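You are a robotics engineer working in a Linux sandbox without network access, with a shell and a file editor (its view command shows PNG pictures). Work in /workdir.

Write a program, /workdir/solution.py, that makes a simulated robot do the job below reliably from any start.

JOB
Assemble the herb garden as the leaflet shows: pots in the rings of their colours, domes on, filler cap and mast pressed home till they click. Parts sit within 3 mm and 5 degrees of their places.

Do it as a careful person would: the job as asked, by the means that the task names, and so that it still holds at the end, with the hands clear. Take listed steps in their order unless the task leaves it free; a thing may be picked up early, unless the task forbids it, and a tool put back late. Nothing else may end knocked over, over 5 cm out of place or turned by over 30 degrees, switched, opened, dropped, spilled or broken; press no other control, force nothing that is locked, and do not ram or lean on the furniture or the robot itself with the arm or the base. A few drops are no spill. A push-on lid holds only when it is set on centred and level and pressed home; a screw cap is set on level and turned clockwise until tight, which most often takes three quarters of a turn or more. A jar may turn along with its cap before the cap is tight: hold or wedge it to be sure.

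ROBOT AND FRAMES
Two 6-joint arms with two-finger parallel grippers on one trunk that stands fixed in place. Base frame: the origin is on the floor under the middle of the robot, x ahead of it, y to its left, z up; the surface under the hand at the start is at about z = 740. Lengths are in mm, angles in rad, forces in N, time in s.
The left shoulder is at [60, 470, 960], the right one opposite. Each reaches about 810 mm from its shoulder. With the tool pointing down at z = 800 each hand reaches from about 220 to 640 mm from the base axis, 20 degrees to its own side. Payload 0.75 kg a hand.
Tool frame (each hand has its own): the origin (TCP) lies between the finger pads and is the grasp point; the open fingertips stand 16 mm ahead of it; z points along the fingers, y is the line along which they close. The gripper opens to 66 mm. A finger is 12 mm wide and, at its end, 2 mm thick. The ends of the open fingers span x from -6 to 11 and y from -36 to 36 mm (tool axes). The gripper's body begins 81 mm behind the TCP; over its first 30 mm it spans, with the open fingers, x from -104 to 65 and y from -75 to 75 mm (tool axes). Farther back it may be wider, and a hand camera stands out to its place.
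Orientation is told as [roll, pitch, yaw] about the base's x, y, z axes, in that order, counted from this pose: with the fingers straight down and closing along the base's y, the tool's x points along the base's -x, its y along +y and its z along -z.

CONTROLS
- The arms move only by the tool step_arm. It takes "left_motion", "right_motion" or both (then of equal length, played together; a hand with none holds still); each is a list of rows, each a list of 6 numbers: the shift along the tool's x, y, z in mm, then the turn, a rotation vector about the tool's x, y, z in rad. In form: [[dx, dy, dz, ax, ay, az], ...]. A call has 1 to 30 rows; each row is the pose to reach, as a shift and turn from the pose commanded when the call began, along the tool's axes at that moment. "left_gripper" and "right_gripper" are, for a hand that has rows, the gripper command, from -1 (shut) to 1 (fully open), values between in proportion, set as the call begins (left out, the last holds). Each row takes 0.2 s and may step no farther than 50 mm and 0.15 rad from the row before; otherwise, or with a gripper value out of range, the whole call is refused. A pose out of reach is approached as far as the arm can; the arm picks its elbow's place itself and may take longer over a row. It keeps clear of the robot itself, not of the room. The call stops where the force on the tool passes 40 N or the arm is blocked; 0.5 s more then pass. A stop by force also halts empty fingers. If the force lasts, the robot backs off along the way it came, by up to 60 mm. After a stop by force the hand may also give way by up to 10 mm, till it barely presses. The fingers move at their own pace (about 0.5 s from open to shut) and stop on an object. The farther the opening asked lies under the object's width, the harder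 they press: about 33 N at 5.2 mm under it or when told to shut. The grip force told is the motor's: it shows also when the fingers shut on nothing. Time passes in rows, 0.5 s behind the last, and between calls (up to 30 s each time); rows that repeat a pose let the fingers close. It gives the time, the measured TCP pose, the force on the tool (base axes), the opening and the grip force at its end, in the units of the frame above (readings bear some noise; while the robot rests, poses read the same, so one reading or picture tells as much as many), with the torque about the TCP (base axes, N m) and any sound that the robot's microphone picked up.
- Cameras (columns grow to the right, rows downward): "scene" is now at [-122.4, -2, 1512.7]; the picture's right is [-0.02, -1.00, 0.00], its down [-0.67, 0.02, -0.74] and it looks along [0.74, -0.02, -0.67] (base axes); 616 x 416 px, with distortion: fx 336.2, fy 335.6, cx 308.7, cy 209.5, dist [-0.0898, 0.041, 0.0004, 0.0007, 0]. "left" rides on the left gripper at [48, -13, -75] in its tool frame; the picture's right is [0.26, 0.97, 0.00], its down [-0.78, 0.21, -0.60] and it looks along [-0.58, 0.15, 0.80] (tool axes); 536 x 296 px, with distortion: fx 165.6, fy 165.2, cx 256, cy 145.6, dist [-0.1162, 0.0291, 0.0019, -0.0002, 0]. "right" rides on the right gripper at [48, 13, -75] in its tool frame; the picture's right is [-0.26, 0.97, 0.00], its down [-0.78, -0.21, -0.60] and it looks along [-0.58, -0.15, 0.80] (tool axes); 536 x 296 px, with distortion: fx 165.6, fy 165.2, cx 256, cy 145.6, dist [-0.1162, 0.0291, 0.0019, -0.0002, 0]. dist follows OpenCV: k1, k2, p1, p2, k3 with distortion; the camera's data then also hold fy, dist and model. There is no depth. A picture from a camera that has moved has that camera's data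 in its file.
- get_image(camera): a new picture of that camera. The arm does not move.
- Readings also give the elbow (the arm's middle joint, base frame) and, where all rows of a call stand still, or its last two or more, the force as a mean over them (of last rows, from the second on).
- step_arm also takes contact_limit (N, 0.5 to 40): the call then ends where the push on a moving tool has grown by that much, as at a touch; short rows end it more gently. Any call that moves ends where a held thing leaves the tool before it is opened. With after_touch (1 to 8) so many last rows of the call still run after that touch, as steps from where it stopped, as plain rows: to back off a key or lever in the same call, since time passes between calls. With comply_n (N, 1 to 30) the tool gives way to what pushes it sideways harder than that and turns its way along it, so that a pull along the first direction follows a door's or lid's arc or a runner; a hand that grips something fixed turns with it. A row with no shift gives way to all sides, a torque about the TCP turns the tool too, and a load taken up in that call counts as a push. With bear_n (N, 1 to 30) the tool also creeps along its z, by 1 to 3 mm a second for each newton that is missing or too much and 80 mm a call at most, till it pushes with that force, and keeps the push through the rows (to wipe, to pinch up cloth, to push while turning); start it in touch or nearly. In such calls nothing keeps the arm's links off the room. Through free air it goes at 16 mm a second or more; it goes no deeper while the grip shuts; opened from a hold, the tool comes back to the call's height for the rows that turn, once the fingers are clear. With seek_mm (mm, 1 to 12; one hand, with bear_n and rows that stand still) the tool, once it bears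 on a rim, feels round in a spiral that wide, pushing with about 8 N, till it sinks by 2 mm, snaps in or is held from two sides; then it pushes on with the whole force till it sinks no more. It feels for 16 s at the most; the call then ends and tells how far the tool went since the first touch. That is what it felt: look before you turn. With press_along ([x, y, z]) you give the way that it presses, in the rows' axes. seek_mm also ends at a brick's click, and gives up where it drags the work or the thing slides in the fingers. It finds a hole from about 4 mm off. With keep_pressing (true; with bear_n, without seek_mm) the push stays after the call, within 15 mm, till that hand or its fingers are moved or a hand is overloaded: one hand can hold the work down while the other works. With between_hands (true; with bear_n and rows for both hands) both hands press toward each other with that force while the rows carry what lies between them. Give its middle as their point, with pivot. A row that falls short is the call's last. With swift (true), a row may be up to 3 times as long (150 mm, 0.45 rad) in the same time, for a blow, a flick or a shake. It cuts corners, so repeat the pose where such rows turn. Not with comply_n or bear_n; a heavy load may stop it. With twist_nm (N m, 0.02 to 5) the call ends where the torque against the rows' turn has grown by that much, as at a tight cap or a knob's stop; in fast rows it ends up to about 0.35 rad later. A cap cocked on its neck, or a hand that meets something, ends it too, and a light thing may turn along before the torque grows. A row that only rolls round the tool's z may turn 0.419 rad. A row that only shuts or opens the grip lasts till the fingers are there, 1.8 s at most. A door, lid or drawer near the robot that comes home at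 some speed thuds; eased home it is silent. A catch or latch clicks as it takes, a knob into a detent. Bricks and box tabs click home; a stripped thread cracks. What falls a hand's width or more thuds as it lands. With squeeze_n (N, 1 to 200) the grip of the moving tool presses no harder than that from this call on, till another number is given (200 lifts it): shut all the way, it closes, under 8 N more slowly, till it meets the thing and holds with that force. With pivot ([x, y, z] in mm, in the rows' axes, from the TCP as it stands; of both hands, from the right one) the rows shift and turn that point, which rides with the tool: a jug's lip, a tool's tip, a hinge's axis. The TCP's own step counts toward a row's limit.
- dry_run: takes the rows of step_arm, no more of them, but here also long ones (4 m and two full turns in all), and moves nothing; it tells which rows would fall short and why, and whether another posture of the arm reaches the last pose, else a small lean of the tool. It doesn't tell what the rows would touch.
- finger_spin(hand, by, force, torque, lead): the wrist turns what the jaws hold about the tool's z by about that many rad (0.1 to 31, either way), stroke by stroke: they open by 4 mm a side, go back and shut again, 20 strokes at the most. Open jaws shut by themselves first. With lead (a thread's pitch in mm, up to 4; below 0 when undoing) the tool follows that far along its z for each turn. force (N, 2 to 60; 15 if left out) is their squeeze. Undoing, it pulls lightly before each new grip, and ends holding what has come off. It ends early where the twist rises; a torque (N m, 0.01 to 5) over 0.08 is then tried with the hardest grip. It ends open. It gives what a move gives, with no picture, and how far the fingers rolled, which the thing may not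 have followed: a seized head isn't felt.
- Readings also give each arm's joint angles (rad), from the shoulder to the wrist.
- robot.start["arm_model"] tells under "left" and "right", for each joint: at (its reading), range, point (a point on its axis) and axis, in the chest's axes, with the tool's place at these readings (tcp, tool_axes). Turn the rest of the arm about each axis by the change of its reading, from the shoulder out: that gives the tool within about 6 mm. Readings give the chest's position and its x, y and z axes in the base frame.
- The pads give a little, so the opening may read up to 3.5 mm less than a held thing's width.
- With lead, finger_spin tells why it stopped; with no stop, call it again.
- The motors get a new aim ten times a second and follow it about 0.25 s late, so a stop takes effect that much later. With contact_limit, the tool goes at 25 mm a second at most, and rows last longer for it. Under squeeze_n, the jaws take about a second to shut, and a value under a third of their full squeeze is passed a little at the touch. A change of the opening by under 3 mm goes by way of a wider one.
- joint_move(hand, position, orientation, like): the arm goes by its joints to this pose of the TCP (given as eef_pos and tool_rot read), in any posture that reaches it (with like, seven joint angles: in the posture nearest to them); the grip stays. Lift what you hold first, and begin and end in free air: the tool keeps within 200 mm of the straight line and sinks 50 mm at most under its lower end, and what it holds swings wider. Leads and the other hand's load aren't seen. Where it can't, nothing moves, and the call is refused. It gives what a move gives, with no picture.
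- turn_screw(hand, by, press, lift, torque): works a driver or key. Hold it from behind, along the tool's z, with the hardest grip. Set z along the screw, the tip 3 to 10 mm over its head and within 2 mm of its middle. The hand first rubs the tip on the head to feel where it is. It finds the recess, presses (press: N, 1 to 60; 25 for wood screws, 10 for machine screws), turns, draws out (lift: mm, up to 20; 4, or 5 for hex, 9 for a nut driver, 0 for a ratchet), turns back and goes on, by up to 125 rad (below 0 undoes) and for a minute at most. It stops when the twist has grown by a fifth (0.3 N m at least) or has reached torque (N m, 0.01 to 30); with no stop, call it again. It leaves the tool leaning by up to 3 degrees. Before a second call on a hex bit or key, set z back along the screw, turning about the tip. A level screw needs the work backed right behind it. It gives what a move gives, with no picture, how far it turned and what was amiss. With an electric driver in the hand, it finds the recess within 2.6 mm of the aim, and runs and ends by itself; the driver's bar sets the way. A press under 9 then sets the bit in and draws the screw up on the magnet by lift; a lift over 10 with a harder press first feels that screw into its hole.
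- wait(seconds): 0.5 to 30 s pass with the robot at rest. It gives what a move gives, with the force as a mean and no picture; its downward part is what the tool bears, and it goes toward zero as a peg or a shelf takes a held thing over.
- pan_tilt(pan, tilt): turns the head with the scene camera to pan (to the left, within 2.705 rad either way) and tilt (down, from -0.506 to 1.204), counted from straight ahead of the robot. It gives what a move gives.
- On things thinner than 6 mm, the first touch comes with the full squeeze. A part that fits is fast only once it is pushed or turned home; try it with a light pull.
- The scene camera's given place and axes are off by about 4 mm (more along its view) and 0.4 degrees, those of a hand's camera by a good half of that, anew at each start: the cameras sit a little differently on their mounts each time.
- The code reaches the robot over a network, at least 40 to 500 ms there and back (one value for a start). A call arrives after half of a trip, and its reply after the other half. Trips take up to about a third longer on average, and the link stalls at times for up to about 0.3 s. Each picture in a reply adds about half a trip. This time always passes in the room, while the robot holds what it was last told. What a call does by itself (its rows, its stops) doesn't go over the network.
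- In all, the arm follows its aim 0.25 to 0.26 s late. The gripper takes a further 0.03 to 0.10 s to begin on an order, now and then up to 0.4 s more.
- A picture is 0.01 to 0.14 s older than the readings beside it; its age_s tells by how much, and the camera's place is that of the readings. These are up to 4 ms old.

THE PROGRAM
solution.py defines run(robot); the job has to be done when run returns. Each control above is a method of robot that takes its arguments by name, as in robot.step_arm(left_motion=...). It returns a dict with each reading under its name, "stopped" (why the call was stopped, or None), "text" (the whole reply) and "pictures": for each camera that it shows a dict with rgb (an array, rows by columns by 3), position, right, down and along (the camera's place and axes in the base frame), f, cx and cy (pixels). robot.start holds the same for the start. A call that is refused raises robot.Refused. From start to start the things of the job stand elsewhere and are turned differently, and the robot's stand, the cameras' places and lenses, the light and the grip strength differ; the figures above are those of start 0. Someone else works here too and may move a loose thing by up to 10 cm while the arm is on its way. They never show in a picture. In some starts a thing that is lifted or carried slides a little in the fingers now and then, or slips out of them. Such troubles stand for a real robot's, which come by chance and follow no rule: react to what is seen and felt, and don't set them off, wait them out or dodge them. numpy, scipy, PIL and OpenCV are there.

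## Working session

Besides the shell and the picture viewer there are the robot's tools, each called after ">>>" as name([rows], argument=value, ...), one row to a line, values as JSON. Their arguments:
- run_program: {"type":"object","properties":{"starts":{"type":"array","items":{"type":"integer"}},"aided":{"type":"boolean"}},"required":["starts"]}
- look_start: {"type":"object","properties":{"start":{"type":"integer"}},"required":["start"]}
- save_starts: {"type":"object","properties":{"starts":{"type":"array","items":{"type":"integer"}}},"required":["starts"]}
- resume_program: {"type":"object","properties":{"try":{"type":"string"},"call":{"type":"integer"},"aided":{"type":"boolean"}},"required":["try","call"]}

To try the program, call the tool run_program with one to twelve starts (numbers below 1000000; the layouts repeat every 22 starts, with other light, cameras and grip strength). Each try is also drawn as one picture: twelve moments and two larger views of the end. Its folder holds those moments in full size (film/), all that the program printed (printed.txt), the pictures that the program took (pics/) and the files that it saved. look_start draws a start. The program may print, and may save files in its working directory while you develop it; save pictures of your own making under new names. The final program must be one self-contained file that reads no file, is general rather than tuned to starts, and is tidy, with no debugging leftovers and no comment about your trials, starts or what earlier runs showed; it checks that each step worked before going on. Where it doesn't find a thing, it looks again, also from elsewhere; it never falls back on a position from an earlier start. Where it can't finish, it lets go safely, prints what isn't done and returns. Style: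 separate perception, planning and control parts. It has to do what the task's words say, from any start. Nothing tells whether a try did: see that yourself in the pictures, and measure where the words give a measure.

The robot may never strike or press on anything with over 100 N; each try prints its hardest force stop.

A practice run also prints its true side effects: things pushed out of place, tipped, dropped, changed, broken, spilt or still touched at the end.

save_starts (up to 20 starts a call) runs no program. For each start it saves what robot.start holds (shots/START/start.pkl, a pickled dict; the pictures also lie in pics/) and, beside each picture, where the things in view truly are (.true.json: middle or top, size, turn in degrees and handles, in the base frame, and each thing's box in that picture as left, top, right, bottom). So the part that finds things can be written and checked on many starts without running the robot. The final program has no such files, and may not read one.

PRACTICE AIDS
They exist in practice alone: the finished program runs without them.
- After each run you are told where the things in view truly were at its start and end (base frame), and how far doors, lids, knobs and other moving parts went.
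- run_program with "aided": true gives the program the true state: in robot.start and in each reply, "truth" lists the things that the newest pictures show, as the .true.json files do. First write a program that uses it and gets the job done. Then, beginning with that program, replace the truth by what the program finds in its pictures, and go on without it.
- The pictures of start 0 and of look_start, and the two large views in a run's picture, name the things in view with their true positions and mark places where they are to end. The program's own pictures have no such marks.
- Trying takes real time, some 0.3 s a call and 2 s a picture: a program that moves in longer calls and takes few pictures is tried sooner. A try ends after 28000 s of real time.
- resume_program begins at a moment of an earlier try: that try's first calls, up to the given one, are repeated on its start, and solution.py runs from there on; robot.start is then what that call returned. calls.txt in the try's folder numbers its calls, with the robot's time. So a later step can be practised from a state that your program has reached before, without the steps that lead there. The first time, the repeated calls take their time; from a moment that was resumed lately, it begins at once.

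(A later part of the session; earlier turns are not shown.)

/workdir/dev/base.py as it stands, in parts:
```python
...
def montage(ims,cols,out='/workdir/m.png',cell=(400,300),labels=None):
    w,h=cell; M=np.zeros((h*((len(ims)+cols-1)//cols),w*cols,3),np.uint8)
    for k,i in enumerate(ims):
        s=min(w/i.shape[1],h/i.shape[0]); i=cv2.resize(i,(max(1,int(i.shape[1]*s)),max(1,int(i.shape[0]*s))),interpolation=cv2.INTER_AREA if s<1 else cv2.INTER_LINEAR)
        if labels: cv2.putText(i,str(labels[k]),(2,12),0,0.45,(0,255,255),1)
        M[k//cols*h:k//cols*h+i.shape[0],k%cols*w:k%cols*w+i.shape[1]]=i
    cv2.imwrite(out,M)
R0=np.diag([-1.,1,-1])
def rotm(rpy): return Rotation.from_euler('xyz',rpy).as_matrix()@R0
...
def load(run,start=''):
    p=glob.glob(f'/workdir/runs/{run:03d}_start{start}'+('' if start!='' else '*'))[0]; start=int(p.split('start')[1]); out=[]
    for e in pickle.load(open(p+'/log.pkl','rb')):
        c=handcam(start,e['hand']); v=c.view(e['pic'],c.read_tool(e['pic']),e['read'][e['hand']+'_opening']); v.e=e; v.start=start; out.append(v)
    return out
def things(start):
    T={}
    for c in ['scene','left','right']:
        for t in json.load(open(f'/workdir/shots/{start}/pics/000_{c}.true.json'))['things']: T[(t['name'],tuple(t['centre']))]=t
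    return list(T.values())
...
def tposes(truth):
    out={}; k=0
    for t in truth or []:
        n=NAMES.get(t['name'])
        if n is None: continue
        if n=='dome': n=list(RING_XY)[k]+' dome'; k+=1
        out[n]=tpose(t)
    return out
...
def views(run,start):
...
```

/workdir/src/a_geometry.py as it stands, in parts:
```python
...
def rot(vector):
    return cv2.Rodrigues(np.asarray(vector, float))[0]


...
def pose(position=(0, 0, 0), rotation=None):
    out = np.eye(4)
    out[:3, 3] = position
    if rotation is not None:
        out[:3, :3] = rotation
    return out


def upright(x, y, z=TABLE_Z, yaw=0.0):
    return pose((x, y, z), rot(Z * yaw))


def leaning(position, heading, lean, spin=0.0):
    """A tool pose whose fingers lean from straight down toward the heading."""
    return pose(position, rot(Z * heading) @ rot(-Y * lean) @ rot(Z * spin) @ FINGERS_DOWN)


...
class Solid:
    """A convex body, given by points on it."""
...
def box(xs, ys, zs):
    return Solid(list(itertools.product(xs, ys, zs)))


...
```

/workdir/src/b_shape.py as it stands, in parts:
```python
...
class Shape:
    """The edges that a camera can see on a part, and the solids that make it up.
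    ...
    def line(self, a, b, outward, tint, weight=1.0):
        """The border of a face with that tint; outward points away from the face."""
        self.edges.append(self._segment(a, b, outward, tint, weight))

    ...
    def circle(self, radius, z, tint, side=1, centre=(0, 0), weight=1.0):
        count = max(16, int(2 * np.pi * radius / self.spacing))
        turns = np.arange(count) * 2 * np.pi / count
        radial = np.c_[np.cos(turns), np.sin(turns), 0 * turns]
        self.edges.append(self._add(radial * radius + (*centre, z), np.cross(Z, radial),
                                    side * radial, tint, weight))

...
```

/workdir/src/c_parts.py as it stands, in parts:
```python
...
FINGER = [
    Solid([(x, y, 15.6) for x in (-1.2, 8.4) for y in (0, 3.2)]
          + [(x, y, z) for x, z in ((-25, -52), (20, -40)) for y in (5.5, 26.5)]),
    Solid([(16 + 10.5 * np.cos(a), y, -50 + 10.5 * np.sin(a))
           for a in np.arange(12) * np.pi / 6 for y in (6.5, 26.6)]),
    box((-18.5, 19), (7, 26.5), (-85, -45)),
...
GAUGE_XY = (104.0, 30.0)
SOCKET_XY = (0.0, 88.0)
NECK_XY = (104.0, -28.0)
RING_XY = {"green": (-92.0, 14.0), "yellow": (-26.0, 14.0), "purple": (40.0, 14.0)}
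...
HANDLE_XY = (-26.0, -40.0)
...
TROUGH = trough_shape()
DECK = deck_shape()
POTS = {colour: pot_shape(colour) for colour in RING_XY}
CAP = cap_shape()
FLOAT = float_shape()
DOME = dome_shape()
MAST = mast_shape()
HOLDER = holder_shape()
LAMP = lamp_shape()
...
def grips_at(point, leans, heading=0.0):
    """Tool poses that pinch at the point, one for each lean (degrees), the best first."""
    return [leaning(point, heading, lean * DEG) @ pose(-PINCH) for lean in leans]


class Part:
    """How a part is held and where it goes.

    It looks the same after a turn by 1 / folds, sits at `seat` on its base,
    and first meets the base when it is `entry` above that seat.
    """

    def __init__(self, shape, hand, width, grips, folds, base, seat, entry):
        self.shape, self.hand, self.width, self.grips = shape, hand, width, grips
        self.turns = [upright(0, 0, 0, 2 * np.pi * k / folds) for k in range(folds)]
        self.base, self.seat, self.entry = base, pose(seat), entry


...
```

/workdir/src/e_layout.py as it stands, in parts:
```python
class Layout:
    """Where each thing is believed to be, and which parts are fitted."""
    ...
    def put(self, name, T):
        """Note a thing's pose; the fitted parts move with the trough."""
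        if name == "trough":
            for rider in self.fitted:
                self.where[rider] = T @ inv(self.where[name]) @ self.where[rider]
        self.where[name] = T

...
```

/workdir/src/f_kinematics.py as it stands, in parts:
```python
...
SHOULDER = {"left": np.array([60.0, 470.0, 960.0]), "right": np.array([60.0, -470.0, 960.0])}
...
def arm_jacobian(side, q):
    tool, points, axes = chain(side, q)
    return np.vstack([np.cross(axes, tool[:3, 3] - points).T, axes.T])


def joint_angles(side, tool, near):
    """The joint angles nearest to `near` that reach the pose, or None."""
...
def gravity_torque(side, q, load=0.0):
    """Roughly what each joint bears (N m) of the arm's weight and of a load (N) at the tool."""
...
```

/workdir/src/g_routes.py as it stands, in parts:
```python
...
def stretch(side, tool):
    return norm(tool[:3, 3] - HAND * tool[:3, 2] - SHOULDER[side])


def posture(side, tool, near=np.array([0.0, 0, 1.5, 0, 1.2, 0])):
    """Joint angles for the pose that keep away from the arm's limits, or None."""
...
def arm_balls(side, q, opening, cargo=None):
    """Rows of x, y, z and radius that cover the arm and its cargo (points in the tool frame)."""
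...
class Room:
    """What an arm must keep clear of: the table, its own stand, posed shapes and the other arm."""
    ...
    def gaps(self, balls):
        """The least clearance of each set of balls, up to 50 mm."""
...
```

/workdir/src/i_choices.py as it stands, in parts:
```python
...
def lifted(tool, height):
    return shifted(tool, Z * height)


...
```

View /workdir/runs/012_start10/film.png

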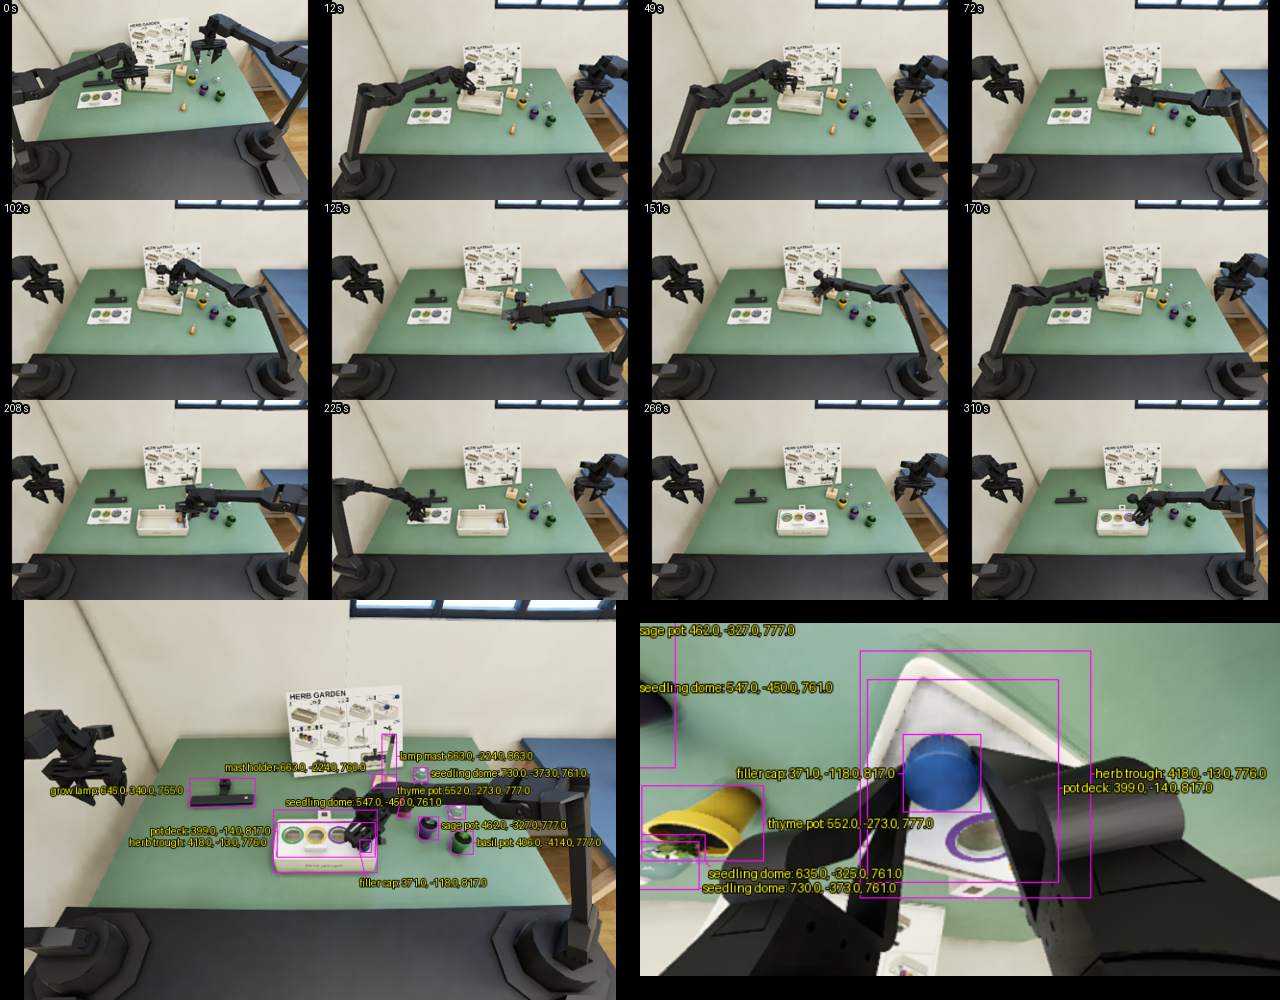

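```bash
cd /workdir && cat runs/012_start13/printed.txt | cut -c1-200 | sed -n 12,40p; cat > dev/k1.py <<'E'
from base import *
def calls(run,start):
    L=pickle.load(open(f'/workdir/runs/{run:03d}_start{start}/log.pkl','rb')); cmd={}; out=[]
    for k,c in enumerate(L['calls']):
        o=c['out']
        if c['name']=='joint_move': cmd[c['args']['hand']]=pose(c['args']['position'],R0)
        if c['name']!='step_arm': continue
        for h in SHOULDER:
            m=c['args'].get(h+'_motion')
            if m is None: continue
            read=pose(o[h+'_eef_pos'],rotm(o[h+'_tool_rot']))
            cmd[h]=cmd[h]@pose(m[-1][:3],rot(m[-1][3:]))
            if o['stopped'] or 'out of reach' in o['text']: cmd[h]=read; continue
            q=np.delete(o[h+'_joint angles'],2); qc=joint_angles(h,cmd[h],q)
            if qc is None: continue
            J=arm_jacobian(h,q); tau=J[:3].T@np.array(o[h+'_contact_force'])/1000+J[3:].T@np.array(o[h+'_wrist_torque'])
            out.append(dict(k=k+1,h=h,q=q,e=qc-q,tau=tau,F=np.array(o[h+'_contact_force']),tag=c['tag'],cmd=cmd[h],read=read))
    return out
if __name__=='__main__':
    A=calls(12,10)+calls(12,13)
    for h in SHOULDER:
        B=[a for a in A if a['h']==h]
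        for j in range(6):
            e=np.array([a['e'][j] for a in B]); t=np.array([a['tau'][j] for a in B]); g=np.array([gravity_torque(h,a['q'])[j] for a in B])
            M=np.c_[-t,g,np.ones(len(e))]; x=np.linalg.lstsq(M,e,rcond=None)[0]
            print(h,j,'K %.1f'%(1/x[0]),'g %.2f c %.2f'%(x[1]*1000,x[2]*1000),'res %.2f mrad'%(1000*np.std(e-M@x)),'std e %.1f'%(1000*e.std()),len(e))
    for a in calls(12,10)[-6:]: print(a['k'],a['e']*1000,a['tau'],a['F'])
E
cd dev && python k1.py
```

```text
  v22 off [-5.45  1.01  2.83] rot [ 0.82 -0.65  0.09] F [3.0, 3.0, 4.4] float 0.45/57 | trough 0.90/157
trough 0.87/215 | float 0.58/58
{'herb trough': ([0.0, 18.5, 36.0], 0.0, 0), 'float gauge': ([103.6, 31.0, 51.0], 10.0, 0)}
== drag 52.9 142.7
  v28 close_in trough [-0.67 -1.74 -0.03 -0.1  -0.22 -0.16] lean 16 trough 0.95/202 | trough 0.76/157 | trough 0.63/117
  v32 close_in trough [-0.73  0.23  0.53 -0.13 -0.2   0.03] lean 15 trough 0.91/159 | trough 0.93/107 | trough 0.87/89 | trough 0.89/92
[396.37 -11.78] -91.98759599847311
trough 0.94/129
{'herb trough': ([0.0, 18.5, 36.0], 0.0, 0), 'float gauge': ([103.7, 30.1, 51.0], 10.0, 0)}
== deck 184.1 189.1
  v39 close_in deck [-0.14  0.33  0.4  -0.1   0.05 -0.07] lean 15 deck 0.93/291 | deck 0.91/247 | deck 0.90/220 | deck 0.91/220
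  v40 took deck opening 11.5 tilt 0.8 deck 0.84/145
  v41 off [ 1.88  3.18 48.84] rot [0.49 0.42 0.23] F [-3.3, 6.4, -2.0] deck 0.78/138 | trough 1.00/25
  v42 off [ 1.7  -5.08 33.74] rot [ 0.08  0.18 -0.28] F [0.8, -1.4, -0.7] deck 0.74/131 | trough 0.00/0
  v43 off [ 1.8  -2.93 28.75] rot [-0.54 -0.49 -0.18] F [0.5, -0.1, 1.7] deck 0.81/142 | trough 0.88/28
  v44 off [ 1.59 -2.26 24.96] rot [-3.   -0.62 -0.57] F [-3.9, 4.2, 0.1] deck 0.83/143 | trough 1.00/33
  v45 off [ 5.99  6.71 22.62] rot [-3.    0.67 -0.03] F [-2.5, 2.8, -0.3] deck 0.83/146 | trough 1.00/54
  v46 off [5.89 4.18 4.33] rot [ 0.27 -2.16 -1.34] F [2.1, -2.5, 4.9] deck 0.34/59 | trough 0.61/43
  wiggled
  v47 off [4.62 5.35 1.11] rot [ 2.05 -3.64 -0.91] F [9.9, -12.0, -2.7] deck 0.38/62 | trough 0.62/52
trough 0.48/46 | deck 0.26/58
{'herb trough': ([0.0, 18.5, 36.0], 0.0, 0), 'float gauge': ([104.7, 30.2, 51.0], 10.0, 0), 'pot deck': ([1.8, -4.5, 85.0], 10.0, 34)}
== cap 239.0 189.1
  v53 close_in cap [-1.24 -0.18  0.25 -0.18  0.11 -0.06] lean 5 cap 0.92/88 | cap 0.87/84 | cap 0.90/87
  v54 took cap opening 35.0 tilt 0.2 cap 0.96/66
  v55 off [ 2.33  2.03 40.5 ] rot [-0.46  0.54 -0.31] F [-3.3, -4.6, -0.7] cap 0.90/62 | trough 0.66/166 | deck 0.04/4
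  v56 off [ 0.25  2.19 28.11] rot [ 0.11  0.28 -0.19] F [1.3, 0.2, 4.9] cap 0.84/57 | trough 0.62/151 | deck 0.06/5
  v57 off [ 1.43  3.42 18.77] rot [ 0.   -0.19 -0.26] F [1.3, 0.0, 6.2] cap 0.57/40 | trough 0.63/151 | deck 0.05/5
  v58 off [ 1.16  3.65 17.64] rot [ 0.2   0.03 -0.22] F [1.5, -2.8, 10.8] cap 0.63/45 | trough 0.61/147 | deck 0.05/5
left 0 K 151.5 g 0.00 c 1.22 res 3.97 mrad std e 10.9 62
left 1 K 247.8 g 0.64 c -24.14 res 16.23 mrad std e 16.9 62
left 2 K 224.9 g -2.24 c 1.80 res 6.70 mrad std e 9.5 62
left 3 K 85.0 g -10.58 c 1.01 res 2.89 mrad std e 6.7 62
left 4 K 1495.8 g -0.57 c 0.12 res 6.13 mrad std e 6.2 62
left 5 K 14.5 g 151.01 c 0.51 res 4.05 mrad std e 6.8 62
right 0 K 153.2 g 0.00 c -0.20 res 3.31 mrad std e 6.8 84
right 1 K 293.1 g 0.01 c -18.31 res 14.62 mrad std e 17.0 84
right 2 K 255.3 g 0.05 c -4.02 res 6.13 mrad std e 12.1 84
right 3 K 81.8 g -10.96 c -0.22 res 3.90 mrad std e 5.8 84
right 4 K 532.4 g -19.98 c 1.52 res 6.79 mrad std e 7.4 84
right 5 K 22.5 g 181.01 c 0.69 res 5.39 mrad std e 6.1 84
124 [ -3.57  -5.9  -21.35   3.31  12.84  -5.82] [ 0.42  0.24  1.65  0.11  1.02 -0.02] [-4.2 -3.5  0.7]
126 [ -0.03  -7.94 -15.5    0.18   4.98  -1.4 ] [-0.17  0.16  1.55 -0.09  0.97 -0.  ] [-3.2 -4.2  0.8]
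128 [-0.16 -4.66  4.25  4.17 -7.43  3.56] [-0.27 -2.48 -1.49 -0.07 -0.05  0.02] [0.7 0.  5.4]
130 [ -3.79 -15.54  15.28   3.59  12.68  -4.65] [ 0.21 -4.48 -6.49  0.13 -2.86 -0.05] [ 8.8 10.5  5.6]
132 [-3.   12.1  35.5   2.88 13.14 -1.91] [  0.1   -9.91 -11.34   0.13  -4.14  -0.03] [13.1 15.1 15.7]
134 [-3.24 42.51 46.3   3.46 20.9   0.66] [ -0.06 -15.85 -15.82  -0.02  -5.16  -0.06] [15.7 17.5 27.1]
```

```bash
cd /workdir/dev && cat > plot.py <<'E'
import cv2,numpy as np
def scatter(series,title='',size=(330,250),line=False):
    w,h=size; im=np.full((h,w,3),255,np.uint8)
    xs=np.concatenate([np.asarray(s[0],float) for s in series]); ys=np.concatenate([np.asarray(s[1],float) for s in series])
    x0,x1,y0,y1=xs.min(),xs.max()+1e-9,ys.min(),ys.max()+1e-9
    P=lambda x,y:(int(10+(x-x0)/(x1-x0)*(w-20)),int(h-20-(y-y0)/(y1-y0)*(h-40)))
    cv2.line(im,P(0,y0),P(0,y1),(200,200,200)); cv2.line(im,P(x0,0),P(x1,0),(200,200,200))
    for s,c in zip(series,[(255,0,0),(0,0,255),(0,150,0),(0,0,0),(200,0,200),(0,180,220)]):
        pts=[P(x,y) for x,y in zip(*s)]
        for p in pts: cv2.circle(im,p,2,c,-1)
        if line: cv2.polylines(im,[np.array(pts)],False,c)
    cv2.putText(im,title,(2,12),0,0.45,(0,0,0)); cv2.putText(im,'x %.1f..%.1f y %.2f..%.2f'%(x0,x1,y0,y1),(2,h-4),0,0.4,(0,0,0))
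    return im
E
cat > q8.py <<'E'
from k1 import *
from plot import *
A=calls(12,10)+calls(12,13); ims=[]
for j in range(6):
    ims.append(scatter([([a['e'][j]*1000 for a in A if a['h']==h],[a['tau'][j] for a in A if a['h']==h]) for h in SHOULDER],'joint %d tau vs e'%j))
montage(ims,3,cell=(330,250))
L=pickle.load(open('/workdir/runs/012_start10/log.pkl','rb'))
print(L['calls'][131]['out']['text'][:1500]); print(L['calls'][131]['args'])
E
python q8.py | cut -c1-400
```

```text
time_s: 305.5
left_eef_pos: [337.7, 478.6, 1035.6]
left_tool_rot: [0.035, 0.002, -0.019]
left_contact_force: [0.9, 0.1, -0.5]
left_mean force: [0.72, 0.43, -0.38]
left_wrist_torque: [0.0, -0.01, -0.01]
left_opening: 65.8
left_gripper_force: 0.0
left_joint angles: [-0.005, -0.262, 0.0, 1.932, -0.035, 1.475, -0.023]
left_elbow: [39.5, 469.2, 1263.9]
right_eef_pos: [372.0, -114.9, 829.2]
right_tool_rot: [0.019, -0.096, 0.77]
right_contact_force: [13.1, 15.1, 15.7]
right_mean force: [13.39, 14.28, 15.45]
right_wrist_torque: [-0.06, 0.15, 0.04]
right_opening: 33.9
right_gripper_force: 32.7
right_joint angles: [0.845, 0.522, 0.0, 1.621, 0.016, 0.902, 0.063]
right_elbow: [191.6, -318.4, 1188.1]
right joints allow a turn about the tool's z of: [2.967, -3.142]
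chest position: [0.1, 0.3, 960.0]
chest axes: [[1.0, 0.0, -0.0001], [0.0, 1.0, -0.0003], [0.0001, 0.0003, 1.0]]
head pan, tilt: [0.0, 0.799]
{'right_motion': [[12.910263302062305, -0.607538546155638, 17.346726992291565, 0.002177008804612393, 0.04428261362251987, 0.0014790226911212253], [12.910263302062305, -0.607538546155638, 17.346726992291565, 0.002177008804612396, 0.044282613622519895, 0.0014790226911212485], [12.910263302062305, -0.607538546155638, 17.346726992291565, 0.002177008804612396, 0.044282613622519895, 0.001479022691121248
```

View /workdir/m.png

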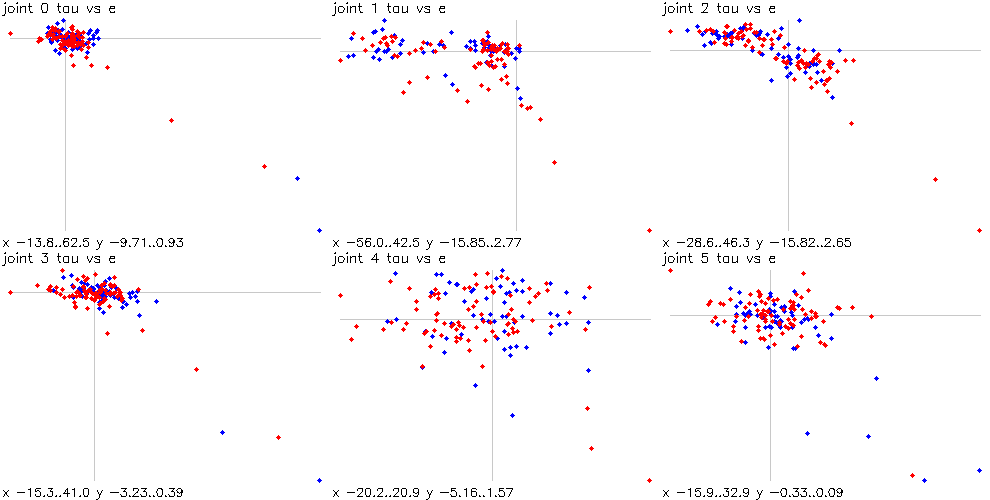

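```bash
cd /workdir && cat dev/e6.py | cut -c1-220; ls runs; head -c 3500 runs/011*/printed.txt
```

```text
def run(robot):
    robot = Logged(robot)
    try: explore(robot)
    except Exception: traceback.print_exc(file=sys.stdout)
    dump()
def explore(robot):
    np.set_printoptions(formatter={'float':lambda x:'%6.1f'%x})
    arms = {s: Arm(robot, s) for s in ('left', 'right')}
    for a in arms.values(): a.park()
    arm = arms['right']
    p = np.array([380, -90, 900.]); g = leaning(p, bearing('right', p), 25 * DEG)
    arm.glide(shifted(g, Z * 60)); arm.glide(g)
    c0 = joint_angles('right', arm.command, arm.read_q); q0 = joint_angles('right', arm.read, arm.read_q)
    print('lag0', (c0 - q0) * 1000)
    def send(d, rest=1, tag=''):
        play({arm: [chain('right', c0 + np.array(d) / 1000)[0]]}, rest)
        q = joint_angles('right', arm.read, arm.read_q); f = np.array(arm.reply['right_contact_force']); m = np.array(arm.reply['right_wrist_torque'])
        print(tag, 'cmd', np.array(d, float), 'q', (q - q0) * 1000, 'tau', -arm_jacobian('right', q).T @ np.r_[f / 1000, m] * 10)
    e = np.eye(6)
    for k in range(3): send(0 * e[0], 5, 'hold')
    for v in (4, 8, 12, 16, 12, 8, 4, 0, -4, -8, -12, 0): send(v * e[4], 1, 'j4  ')
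    for v in (-15, -30, 0, -30, 0): send(v * e[1], 1, 'j1  ')
    for v in (5, 10, 15, 20, 25, 20, 15, 10, 5, 0, -5, 0): send(v * e[2], 1, 'j2  ')
    for v in (-10, -20, -30, -40, -45, -50, -55, -30, -10, -5, 0, 5): send(v * e[1], 1, 'j1  ')
    for v in (10, 20, 0, -10, 0): send(v * e[5], 1, 'j5  ')
    for xy, lean, s in (((330, 470), 0, 'left'), ((570, 560), 10, 'left'), ((280, -60), 25, 'right')):
        arm = arms[s]
        g = leaning((*xy, 790), bearing(arm.side, np.array(xy)), lean * DEG)
        arm.glide(shifted(g, Z * 100)); arm.glide(g)
        arm.grip(0); g = shifted(g, -Z * 39); q = arm.glide(g, 10); q0 = arm.read_q
        for F in (0, 4, 8, 12, 16, 20, 0):
            arm.run([q], force=-Z * F, rest=3)
            f = np.array(arm.reply[arm.side + '_contact_force']); m = np.array(arm.reply[arm.side + '_wrist_torque'])
            print('press %2d' % F, deg(twist_between(g, arm.tool)), f, 'lag', 1000 * (joint_angles(arm.side, arm.command, q0) - arm.read_q), 'tau', -arm_jacobian(arm.side, arm.read_q).T @ np.r_[f / 1000, m] * 10)
        arm.glide(shifted(g, Z * 140))
003_start1
004_start0
005_start0
006_start0
007_start0
008_start1
009_start0
009_start16
009_start21
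009_start5
010_start0
010_start10
010_start15
011_start10
012_start10
012_start13
lag0 [   3.9   -5.8    0.5   -0.7   -3.4    5.1]
hold cmd [   0.0    0.0    0.0    0.0    0.0    0.0] q [  -0.1    1.2    1.2    1.0   -1.4   -0.0] tau [   1.2    3.0    2.1    0.1    0.2   -0.1]
hold cmd [   0.0    0.0    0.0    0.0    0.0    0.0] q [   0.1    1.3    2.6    0.9   -2.9    0.3] tau [   4.5    1.9   -2.0    1.6   -1.9    0.4]
hold cmd [   0.0    0.0    0.0    0.0    0.0    0.0] q [   0.6    2.9    0.9    0.5   -0.8    1.1] tau [   3.3    1.9   -0.9    0.9   -1.1   -0.0]
j4   cmd [   0.0    0.0    0.0    0.0    4.0    0.0] q [   0.9    2.8    2.2    0.4   -2.0    1.4] tau [   5.3    9.4   11.4    1.8    4.1    0.5]
j4   cmd [   0.0    0.0    0.0    0.0    8.0    0.0] q [   1.1    3.3    1.7    3.9    2.0    0.6] tau [   2.1    1.1    1.5    1.0    1.3    0.5]
j4   cmd [   0.0    0.0    0.0    0.0   12.0    0.0] q [   1.7    2.9    3.8   -5.3    5.3    6.7] tau [   0.4    4.7    3.8   -0.4    1.9   -0.3]
j4   cmd [   0.0    0.0    0.0    0.0   16.0    0.0] q [   1.0    2.7    4.0    2.3    8.3    1.8] tau [   0.1    6.2    5.1    0.5    1.9    0.4]
j4   cmd [   0.0    0.0    0.0    0.0   12.0    0.0] q [   1.0    2.6    4.9    2.3    7.5    1.8] tau [   0.7    1.8   -4.3    0.9   -2.7    0.6]
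j4   cmd [   0.0    0.0    0.0    0.0    8.0    0.0] q [   1.1    3.3    3.3    2.2   12.4    1.9] tau [  -1.4   -2.8   -9.3    0.1   -4.3    0.4]
j4   cmd [   0.0    0.0    0.0    0.0    4.0    0.0] q [   2.1    3.9    3.0   -5.6    5.1    7.4] tau [  -0.3   10.5    7.6   -0.2    1.2   -0.1]
j4   cmd [   0.0    0.0    0.0    0.0    0.0    0.0] q [   2.3    4.1    3.5   -4.4    4.4    9.3] tau [  -2.5    1.8    1.0   -0.3   -0.3    0.1]
j4   cmd [  -0.0   -0.0   -0.0   -0.0   -4.0   -0.0] q [   2.0    4.3    3.2   -2.8    4.5    6.0] tau [   1.8    2.7   -5.1    0.9   -4.2    0.4]
j4   cmd [  -0.0   -0.0   -0.0   -0.0   -8.0   -0.0] q [   2.6    3.2    4.6   -3.3  -11.9    6.8] tau [   0.2    5.6    7.3   -0.4    2.2   -0.2]
j4   cmd [  -0.0   -0.0   -0.0   -0.0  -12.0   -0.0] q [   2.8    3.4    5.2   -3.5  -12.5    7.1] tau [   2.5   -1.2   -2.9    0.6   -1.3    0.0]
j4   cmd [   0.0    0.0    0.0    0.0    0.0    0.0] q [   3.5    4.4    4.1   -1.0   -8.6    8.6] tau [  -1.2    5.5    3.7   -0.1    1.6    0.2]
j1   cmd [  -0.0  -15.0   -0.0   -0.0   -0.0   -0.0] q [   4.2    4.3    3.3   -9.2    1.4   14.9] tau [   8.0    2.1    5.4    1.5    2.5   -0.4]
j1   cmd [  -0.0  -30.0   -0.0   -0.0   -0.0   -0.0] q [   6.3    3.8    3.1  -14.1    2.3   20.8] tau [  -0.4  -10.5    0.0   -0.5    3.1   -0.4]
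j1   cmd [   0.0    0.0    0.0    0.0    0.0    0.0] q [   5.2    3.4    3.3   -9.9    2.4   16.4] tau [   2.2    3.5    2.3    0.6   -0.5    0.0]
j1   cmd [  -0.0  -30.0   -0.0   -0.0   -0.0   -0.0] q [   5.7    3.4    4.5   -6.9   -2.9   14.4] tau [   1.5   -1.0   11.0    1.0    6.0    0.5]
j1   cmd [   0.0    0.0    0.0    0.0    0.0    0.0] q [   5.5    3.6    3.8   -7.3   -2.4   10.9] tau [  -0.3    6.4    4.3   -0.2    1.7    0.0]
j2   cmd [   0.0    0.0    5.0    0.0    0.0    0.0] q [   5.9    3.0    4.7   -0.5   -2.8    7.6] tau [  -1.8    7.2    8.1    0.0    3.5    0.3]
j2   cmd [   0.0    0.0   10.0    0.0    0.0    0.0] q [   4.8    3.0   12.1    1.8   -3.1    2.9] tau [  -5.0   12.4   15.2   -0.9    5.3    0.2]
j2   cmd [   0.0    0.0   15.0    0.0    0.0    0.0] q [   5.4    2.6   21.8   -2.4   -9.4    5.1] tau [   0.4    4.7    4.4    0.1    1.8    0.1]
j2   cmd [   0.0    0.0   20.0    0.0    0.0    0.0] q [   5.3    3.6 
```

```bash
cd /workdir/dev && cat > q9.py <<'E'
from base import *
V=views(12,10)
ims=[]
for k in (39,42,45,53,56,60):
    v=V[k]; ims.append(v.rgb.astype(np.uint8)[::-1,::-1,::-1].copy())
montage(ims,2,cell=(640,354))
E
python q9.py; cat geo3.py | cut -c1-200 | head -60
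```

```text
from shapefit import *
def pot(p,c='green'):
    S=Shape(2.5); h=p['h']; b=p['b']; R=27.5
    S.circle(R,h,'any'); S.circle(p['ri'],h,'dark'); S.circle(p['r0'],0,c); S.circle(p['rb'],b,'any')
    S.flank((p['rb'],b),(R,h),c); S.flank((p['r0'],0),(p['r1'],b),c)
    S.solids+=[lathe([(p['rb'],b),(R,h)]),lathe([(p['r0'],0),(p['r1'],b)]),lathe([(8,h),(17,h+10),(17,h+20),(8,75)])]
    return S
def cap(p):
    S=Shape(2.0); S.circle(18,0,'blue'); S.circle(p['rt'],17,'any'); S.flank((18,0),(18,16),'blue'); S.solids+=[lathe([(18,0),(18,16),(p['rt'],17)])]; return S
def flo(p):
    S=Shape(2.0); S.circle(15,0,'orange'); S.circle(15,p['h'],'any'); S.flank((15,0),(15,p['h']),'orange'); S.flank((p['r'],p['h']),(p['r'],p['t']),'any'); S.flank((p['rt'],p['t']),(p['rt'],78),'orang
    S.circle(p['rt'],p['t'],'orange'); S.circle(p['r'],p['h'],'any')
    S.solids+=[lathe([(15,0),(15,p['h'])]),lathe([(p['r'],0),(p['r'],p['t'])]),lathe([(p['rt'],p['t']),(p['rt'],80)])]; return S
def dome(p):
    S=Shape(2.0); S.circle(p['rk'],43,'bright'); S.circle(p['rk'],p['zk'],'bright'); S.circle(24,p['zf'],'any');S.circle(p['rs'],0,'any'); S.flank((p['r0'],10),(p['r1'],25),'any')
    S.solids+=[lathe([(p['rk'],p['zk']),(p['rk'],43)])]; return S
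def lamp(p):
    S=Shape(3.0); y0=-55.5; y1=p['y1']; h=p['h']
    S.rectangle((-110,110),(y0,y1),h,'any',corner=4); S.rectangle((-110,110),(y0,y1),0,'dark',corner=4)
    w=p['w']; sy=p['sy']; S.rectangle((-w,w),(sy-w,sy+w),30,'any'); S.rectangle((-w,w),(sy-w,sy+w),p['z0'],'dark')
    k=p['k']; S.rectangle((-k,k),(sy-k,sy+k),30,'dark')
    for a,b in itertools.product((1,-1),(1,-1)): S.line((a*w,sy+b*w,p['z0']),(a*w,sy+b*w,30),(a,b,0),'dark')
    for s in (1,-1): S.line((s*p['aw'],y1,p['ah']),(s*p['aw'],sy-w,p['ah']),s*X,'any'); S.line((s*p['aw'],y1,p['a0']),(s*p['aw'],sy-w,p['a0']),s*X,'dark')
    S.circle(p['br'],h,'bright',centre=(p['bx'],p['by']))
    S.solids+=[box((-110,110),(y0,y1),(0,h)),box((-w,w),(sy-w,sy+w),(p['z0'],30)),box((-p['aw'],p['aw']),(y1,sy),(p['a0'],p['ah']))]
    return S
def mast(p):
    S=Shape(4.0); k=p['k']; z=p['z']
    for a,b in itertools.product((1,-1),(1,-1)): S.line((a*8,b*8,35),(a*8,b*8,z),(a,b,0),'any'); S.line((a*k,b*k,z),(a*k,b*k,229),(a,b,0),'dark')
    S.rectangle((-8,8),(-8,8),z,'any'); S.rectangle((-k,k),(-k,k),230,'dark')
    S.solids+=[box((-8,8),(-8,8),(0,z)),box((-k,k),(-k,k),(z,230))]; return S
V=load(5)+load(7)+load(8)
ims=[]
def go(build,par,items,maxd,n=4,reach=(4,4,4,3,3,2,2,1.5)):
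    obs=[]
    for T0,kw in items:
      for v in V:
        if v.start==0 and norm(v.eye-T0[:3,3])<maxd and len(Outline(v,build(par,**kw),T0))>0.55*build(par,**kw).seen_from(apply(inv(T0),v.eye))[1].sum():
            E=nudged(v.tool,np.r_[1,1,3,np.array([1.4,1.3,1.2])*DEG] if v.e['hand']=='right' else np.r_[0,2,4,np.array([-2.6,3,3])*DEG])@inv(v.tool)
            P=inv(E)@T0; sl=slack_of(6,4,1.2,1.5)
            f=locate([v],build(par,**kw),P,sl)
            if f.support>0.45: obs.append(dict(view=v,T=f.T,prior=P,slack=sl,kw=kw))
    obs.sort(key=lambda o:norm(o['view'].eye-o['T'][:3,3]))
    par=shapefit(build,par,list(par),obs,iters=12,reach=reach)
    ims.extend(draw(o['view'],[(build(par,**o['kw']),o['T'])],scale=5,pad=8,rot180=True) for o in obs[:n])
go(pot,dict(h=52,b=40,ri=24,r0=18,r1=23,rb=27.5),[(true(0,'basil pot'),dict(c='green')),(true(0,'thyme pot'),dict(c='yellow')),(true(0,'sage pot'),dict(c='purple'))],240,5)
go(cap,dict(rt=17.5),[(true(0,'filler cap'),{})],240,2)
go(flo,dict(h=18,r=5,t=66,rt=5),[(true(0,'float gauge'),{})],240,3)
go(dome,dict(rk=8,zk=39,zf=5,rs=22,r0=23,r1=22),[(true(0,'seedling dome',i),{}) for i in range(3)],200,3)
go(lamp,dict(y1=-15.5,h=12,w=15,sy=40.5,z0=0,k=6.5,aw=10,ah=16,a0=4,br=6,bx=90,by=-35.5),[(true(0,'grow lamp'),{})],330,4)
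go(mast,dict(k=6,z=205),[(true(0,'lamp mast'),{})],300,3)
montage(ims,5,cell=(330,300))
```

View /workdir/m.png

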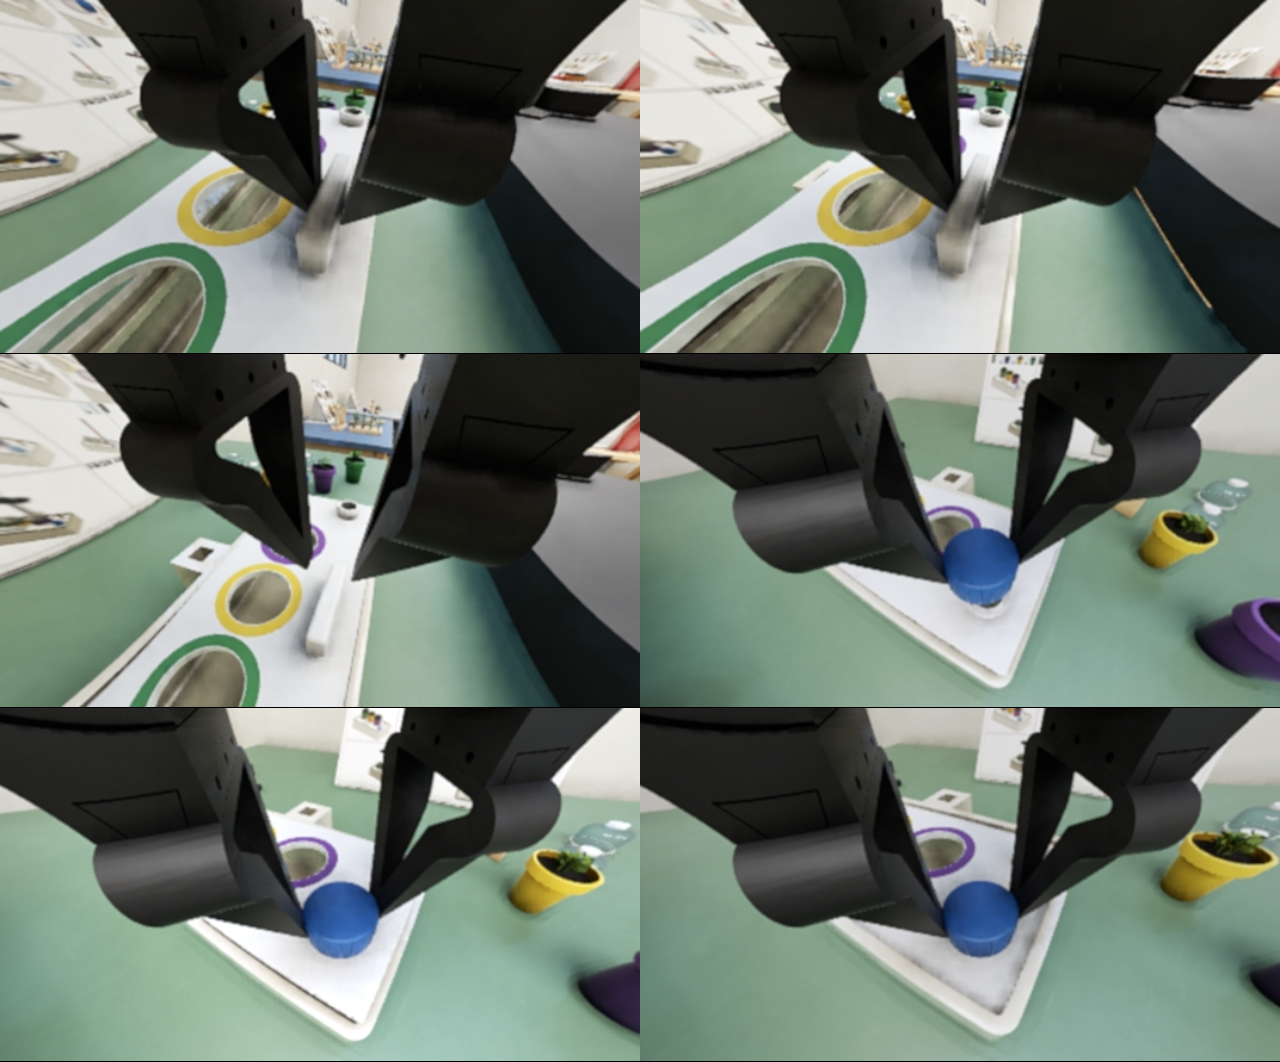

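```bash
cd /workdir
python - <<'E'
import re
p='src/c_parts.py'; s=open(p).read()
i=s.index('class Part:')
s=s[:i]+'''def hand_shape(opening):
    shape = Shape(2.0)
    shape.solids += [Solid((piece.points + Y * opening / 2) * (1, side, 1)) for piece in FINGER for side in (1, -1)]
    shape.solids += [box((-40, 40), (-75, 75), (-111, -81)), box((-104, 65), (-35, 35), (-220, -81))]
    return shape


class Part:
    """How a part is held and where it goes.

    It looks the same after a turn by 1 / folds, sits at `seat` on its base,
    and first meets the base when it is `entry` above that seat.
    Where it hides its seat from the hand that holds it, the other hand watches
    the point `watch`. A tight, square part goes in `corner` first.
    """

    def __init__(self, shape, hand, width, grips, folds, base, seat, entry, watch=None, corner=None, clicks=False):
        self.shape, self.hand, self.width, self.grips = shape, hand, width, grips
        self.turns = [upright(0, 0, 0, 2 * np.pi * k / folds) for k in range(folds)]
        self.base, self.seat, self.entry = base, pose(seat), entry
        self.watch, self.corner, self.clicks = watch, corner, clicks


ROUND = 24
PARTS = {
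    "float": Part(FLOAT, "right", 10, grips_at((0, 0, 70), (20, 30, 10, 40, 50)), ROUND,
                  "trough", (*GAUGE_XY, 10), 12),
    "deck": Part(DECK, "left", 12, grips_at((*HANDLE_XY, 18), (15, 25, 5, 35)), 1, "trough", (0, 0, 62), 30,
                 watch=(80, 10, 15), corner=(132, 62, 0)),
    "cap": Part(CAP, "right", 36, grips_at((0, 0, 12), (15, 25, 5, 35, 45)), ROUND, "deck", (*NECK_XY, 6.5), 12,
                clicks=True),
    **{colour + " pot": Part(POTS[colour], "right", 55, grips_at((0, 0, 51), (25, 35, 15, 45, 5)), ROUND,
                             "deck", (*xy, -34), 40) for colour, xy in RING_XY.items()},
    **{colour + " dome": Part(DOME, "right", 45, grips_at((0, 0, 22), (25, 35, 15, 45, 5)), ROUND,
                              colour + " pot", (0, 0, 46), 25) for colour in RING_XY},
    "mast": Part(MAST, "right", 16, grips_at((0, 0, 170), (45, 40, 50)), 4, "trough", (*SOCKET_XY, 30), 42,
                 watch=(0, 0, 50), corner=(8, 8, 0), clicks=True),
    "lamp": Part(LAMP, "left", 24, grips_at((0, 4, 11), (45, 40, 50), np.pi / 2), 1, "mast", (0, -39.5, 205), 25,
                 watch=(0, 39.5, 20)),
}
SHAPES = {"trough": TROUGH, "holder": HOLDER, **{name: part.shape for name, part in PARTS.items()}}
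'''
open(p,'w').write(s)
E
cat > dev/q10.py <<'E'
from base import *
for s in (0,10):
  for gx in (415,390):
    lay=Layout(); lay.where=tposes(things(s)); lay.put('trough',upright(gx,-15,740,-np.pi/2))
    home={h:arm_balls(h,posture(h,leaning(SHOULDER[h]+(280,0,70),0,0)),66) for h in SHOULDER}
    for n in list(PARTS)[:-1]: lay.where[n]=lay.seat(n)
    room=Room(lay.things('lamp'),home['right']); p=PARTS['lamp']
    for lean in (20,30,40,50,60):
        g=grips_at((0,4,11),(lean,),np.pi/2)[0]; out=[]
        for T in (lay.where['lamp']@g, lay.seat('lamp')@g, lifted(lay.seat('lamp')@g,55)):
            q=posture('left',T); out.append((round(stretch('left',T)), None if q is None else (q.round(1),room.gaps([arm_balls('left',q,32)]).round(1))))
        print(s,gx,lean,out)
E
cd dev; python q10.py
```

```text
0 415 20 [(539, (array([ 0.4,  0.9,  1.1, -0.3,  0.8,  0.9]), array([2.6]))), (632, None), (654, None)]
0 415 30 [(514, (array([ 0.4,  0.9,  1.3, -0.6,  0.6,  1.2]), array([2.]))), (610, None), (631, None)]
0 415 40 [(494, (array([ 0.5,  0.9,  1.4, -1. ,  0.6,  1.6]), array([1.8]))), (589, None), (608, None)]
0 415 50 [(479, (array([ 0.5,  0.9,  1.5, -1.5,  0.6,  2. ]), array([1.8]))), (569, (array([ 1.1,  0.7,  0.9, -0.8,  1.2,  1.3]), array([18.6]))), (587, None)]
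0 415 60 [(471, (array([ 0.5,  0.9,  1.6,  1.4, -0.7, -0.8]), array([0.5]))), (552, (array([ 1.1,  0.7,  1. , -1.1,  1.1,  1.5]), array([18.8]))), (568, (array([ 1.1,  0.7,  0.9, -1. ,  1.2,  1.4]), array([28.])))]
0 390 20 [(539, (array([ 0.4,  0.9,  1.1, -0.3,  0.8,  0.9]), array([2.6]))), (619, None), (641, None)]
0 390 30 [(514, (array([ 0.4,  0.9,  1.3, -0.6,  0.6,  1.2]), array([2.]))), (598, None), (619, None)]
0 390 40 [(494, (array([ 0.5,  0.9,  1.4, -1. ,  0.6,  1.6]), array([1.8]))), (577, (array([ 1.1,  0.7,  0.8, -0.6,  1.3,  1.2]), array([18.7]))), (598, None)]
0 390 50 [(479, (array([ 0.5,  0.9,  1.5, -1.5,  0.6,  2. ]), array([1.8]))), (559, (array([ 1.1,  0.7,  1. , -0.9,  1.2,  1.4]), array([18.6]))), (577, (array([ 1.1,  0.7,  0.8, -0.8,  1.3,  1.2]), array([28.])))]
0 390 60 [(471, (array([ 0.5,  0.9,  1.6,  1.4, -0.7, -0.8]), array([0.5]))), (542, (array([ 1.2,  0.7,  1.1, -1.1,  1.1,  1.6]), array([18.8]))), (558, (array([ 1.2,  0.6,  1. , -1. ,  1.2,  1.4]), array([28.])))]
10 415 20 [(537, (array([ 0.2,  0.9,  1.2, -0.1,  0.7,  0.4]), array([2.6]))), (632, None), (654, None)]
10 415 30 [(506, (array([ 0.3,  0.8,  1.4, -0.4,  0.4,  0.6]), array([2.]))), (610, None), (631, None)]
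10 415 40 [(479, None), (589, None), (608, None)]
10 415 50 [(457, (array([ 0.3,  0.8,  1.6,  1. , -0.3, -0.8]), array([1.8]))), (569, (array([ 1.1,  0.7,  0.9, -0.8,  1.2,  1.3]), array([18.6]))), (587, None)]
10 415 60 [(444, (array([ 0.3,  0.9,  1.7,  0.6, -0.5, -0.4]), array([0.5]))), (552, (array([ 1.1,  0.7,  1. , -1.1,  1.1,  1.5]), array([18.8]))), (568, (array([ 1.1,  0.7,  0.9, -1. ,  1.2,  1.4]), array([28.])))]
10 390 20 [(537, (array([ 0.2,  0.9,  1.2, -0.1,  0.7,  0.4]), array([2.6]))), (619, None), (641, None)]
10 390 30 [(506, (array([ 0.3,  0.8,  1.4, -0.4,  0.4,  0.6]), array([2.]))), (598, None), (619, None)]
10 390 40 [(479, None), (577, (array([ 1.1,  0.7,  0.8, -0.6,  1.3,  1.2]), array([18.7]))), (598, None)]
10 390 50 [(457, (array([ 0.3,  0.8,  1.6,  1. , -0.3, -0.8]), array([1.8]))), (559, (array([ 1.1,  0.7,  1. , -0.9,  1.2,  1.4]), array([18.6]))), (577, (array([ 1.1,  0.7,  0.8, -0.8,  1.3,  1.2]), array([28.])))]
10 390 60 [(444, (array([ 0.3,  0.9,  1.7,  0.6, -0.5, -0.4]), array([0.5]))), (542, (array([ 1.2,  0.7,  1.1, -1.1,  1.1,  1.6]), array([18.8]))), (558, (array([ 1.2,  0.6,  1. , -1. ,  1.2,  1.4]), array([28.])))]
```

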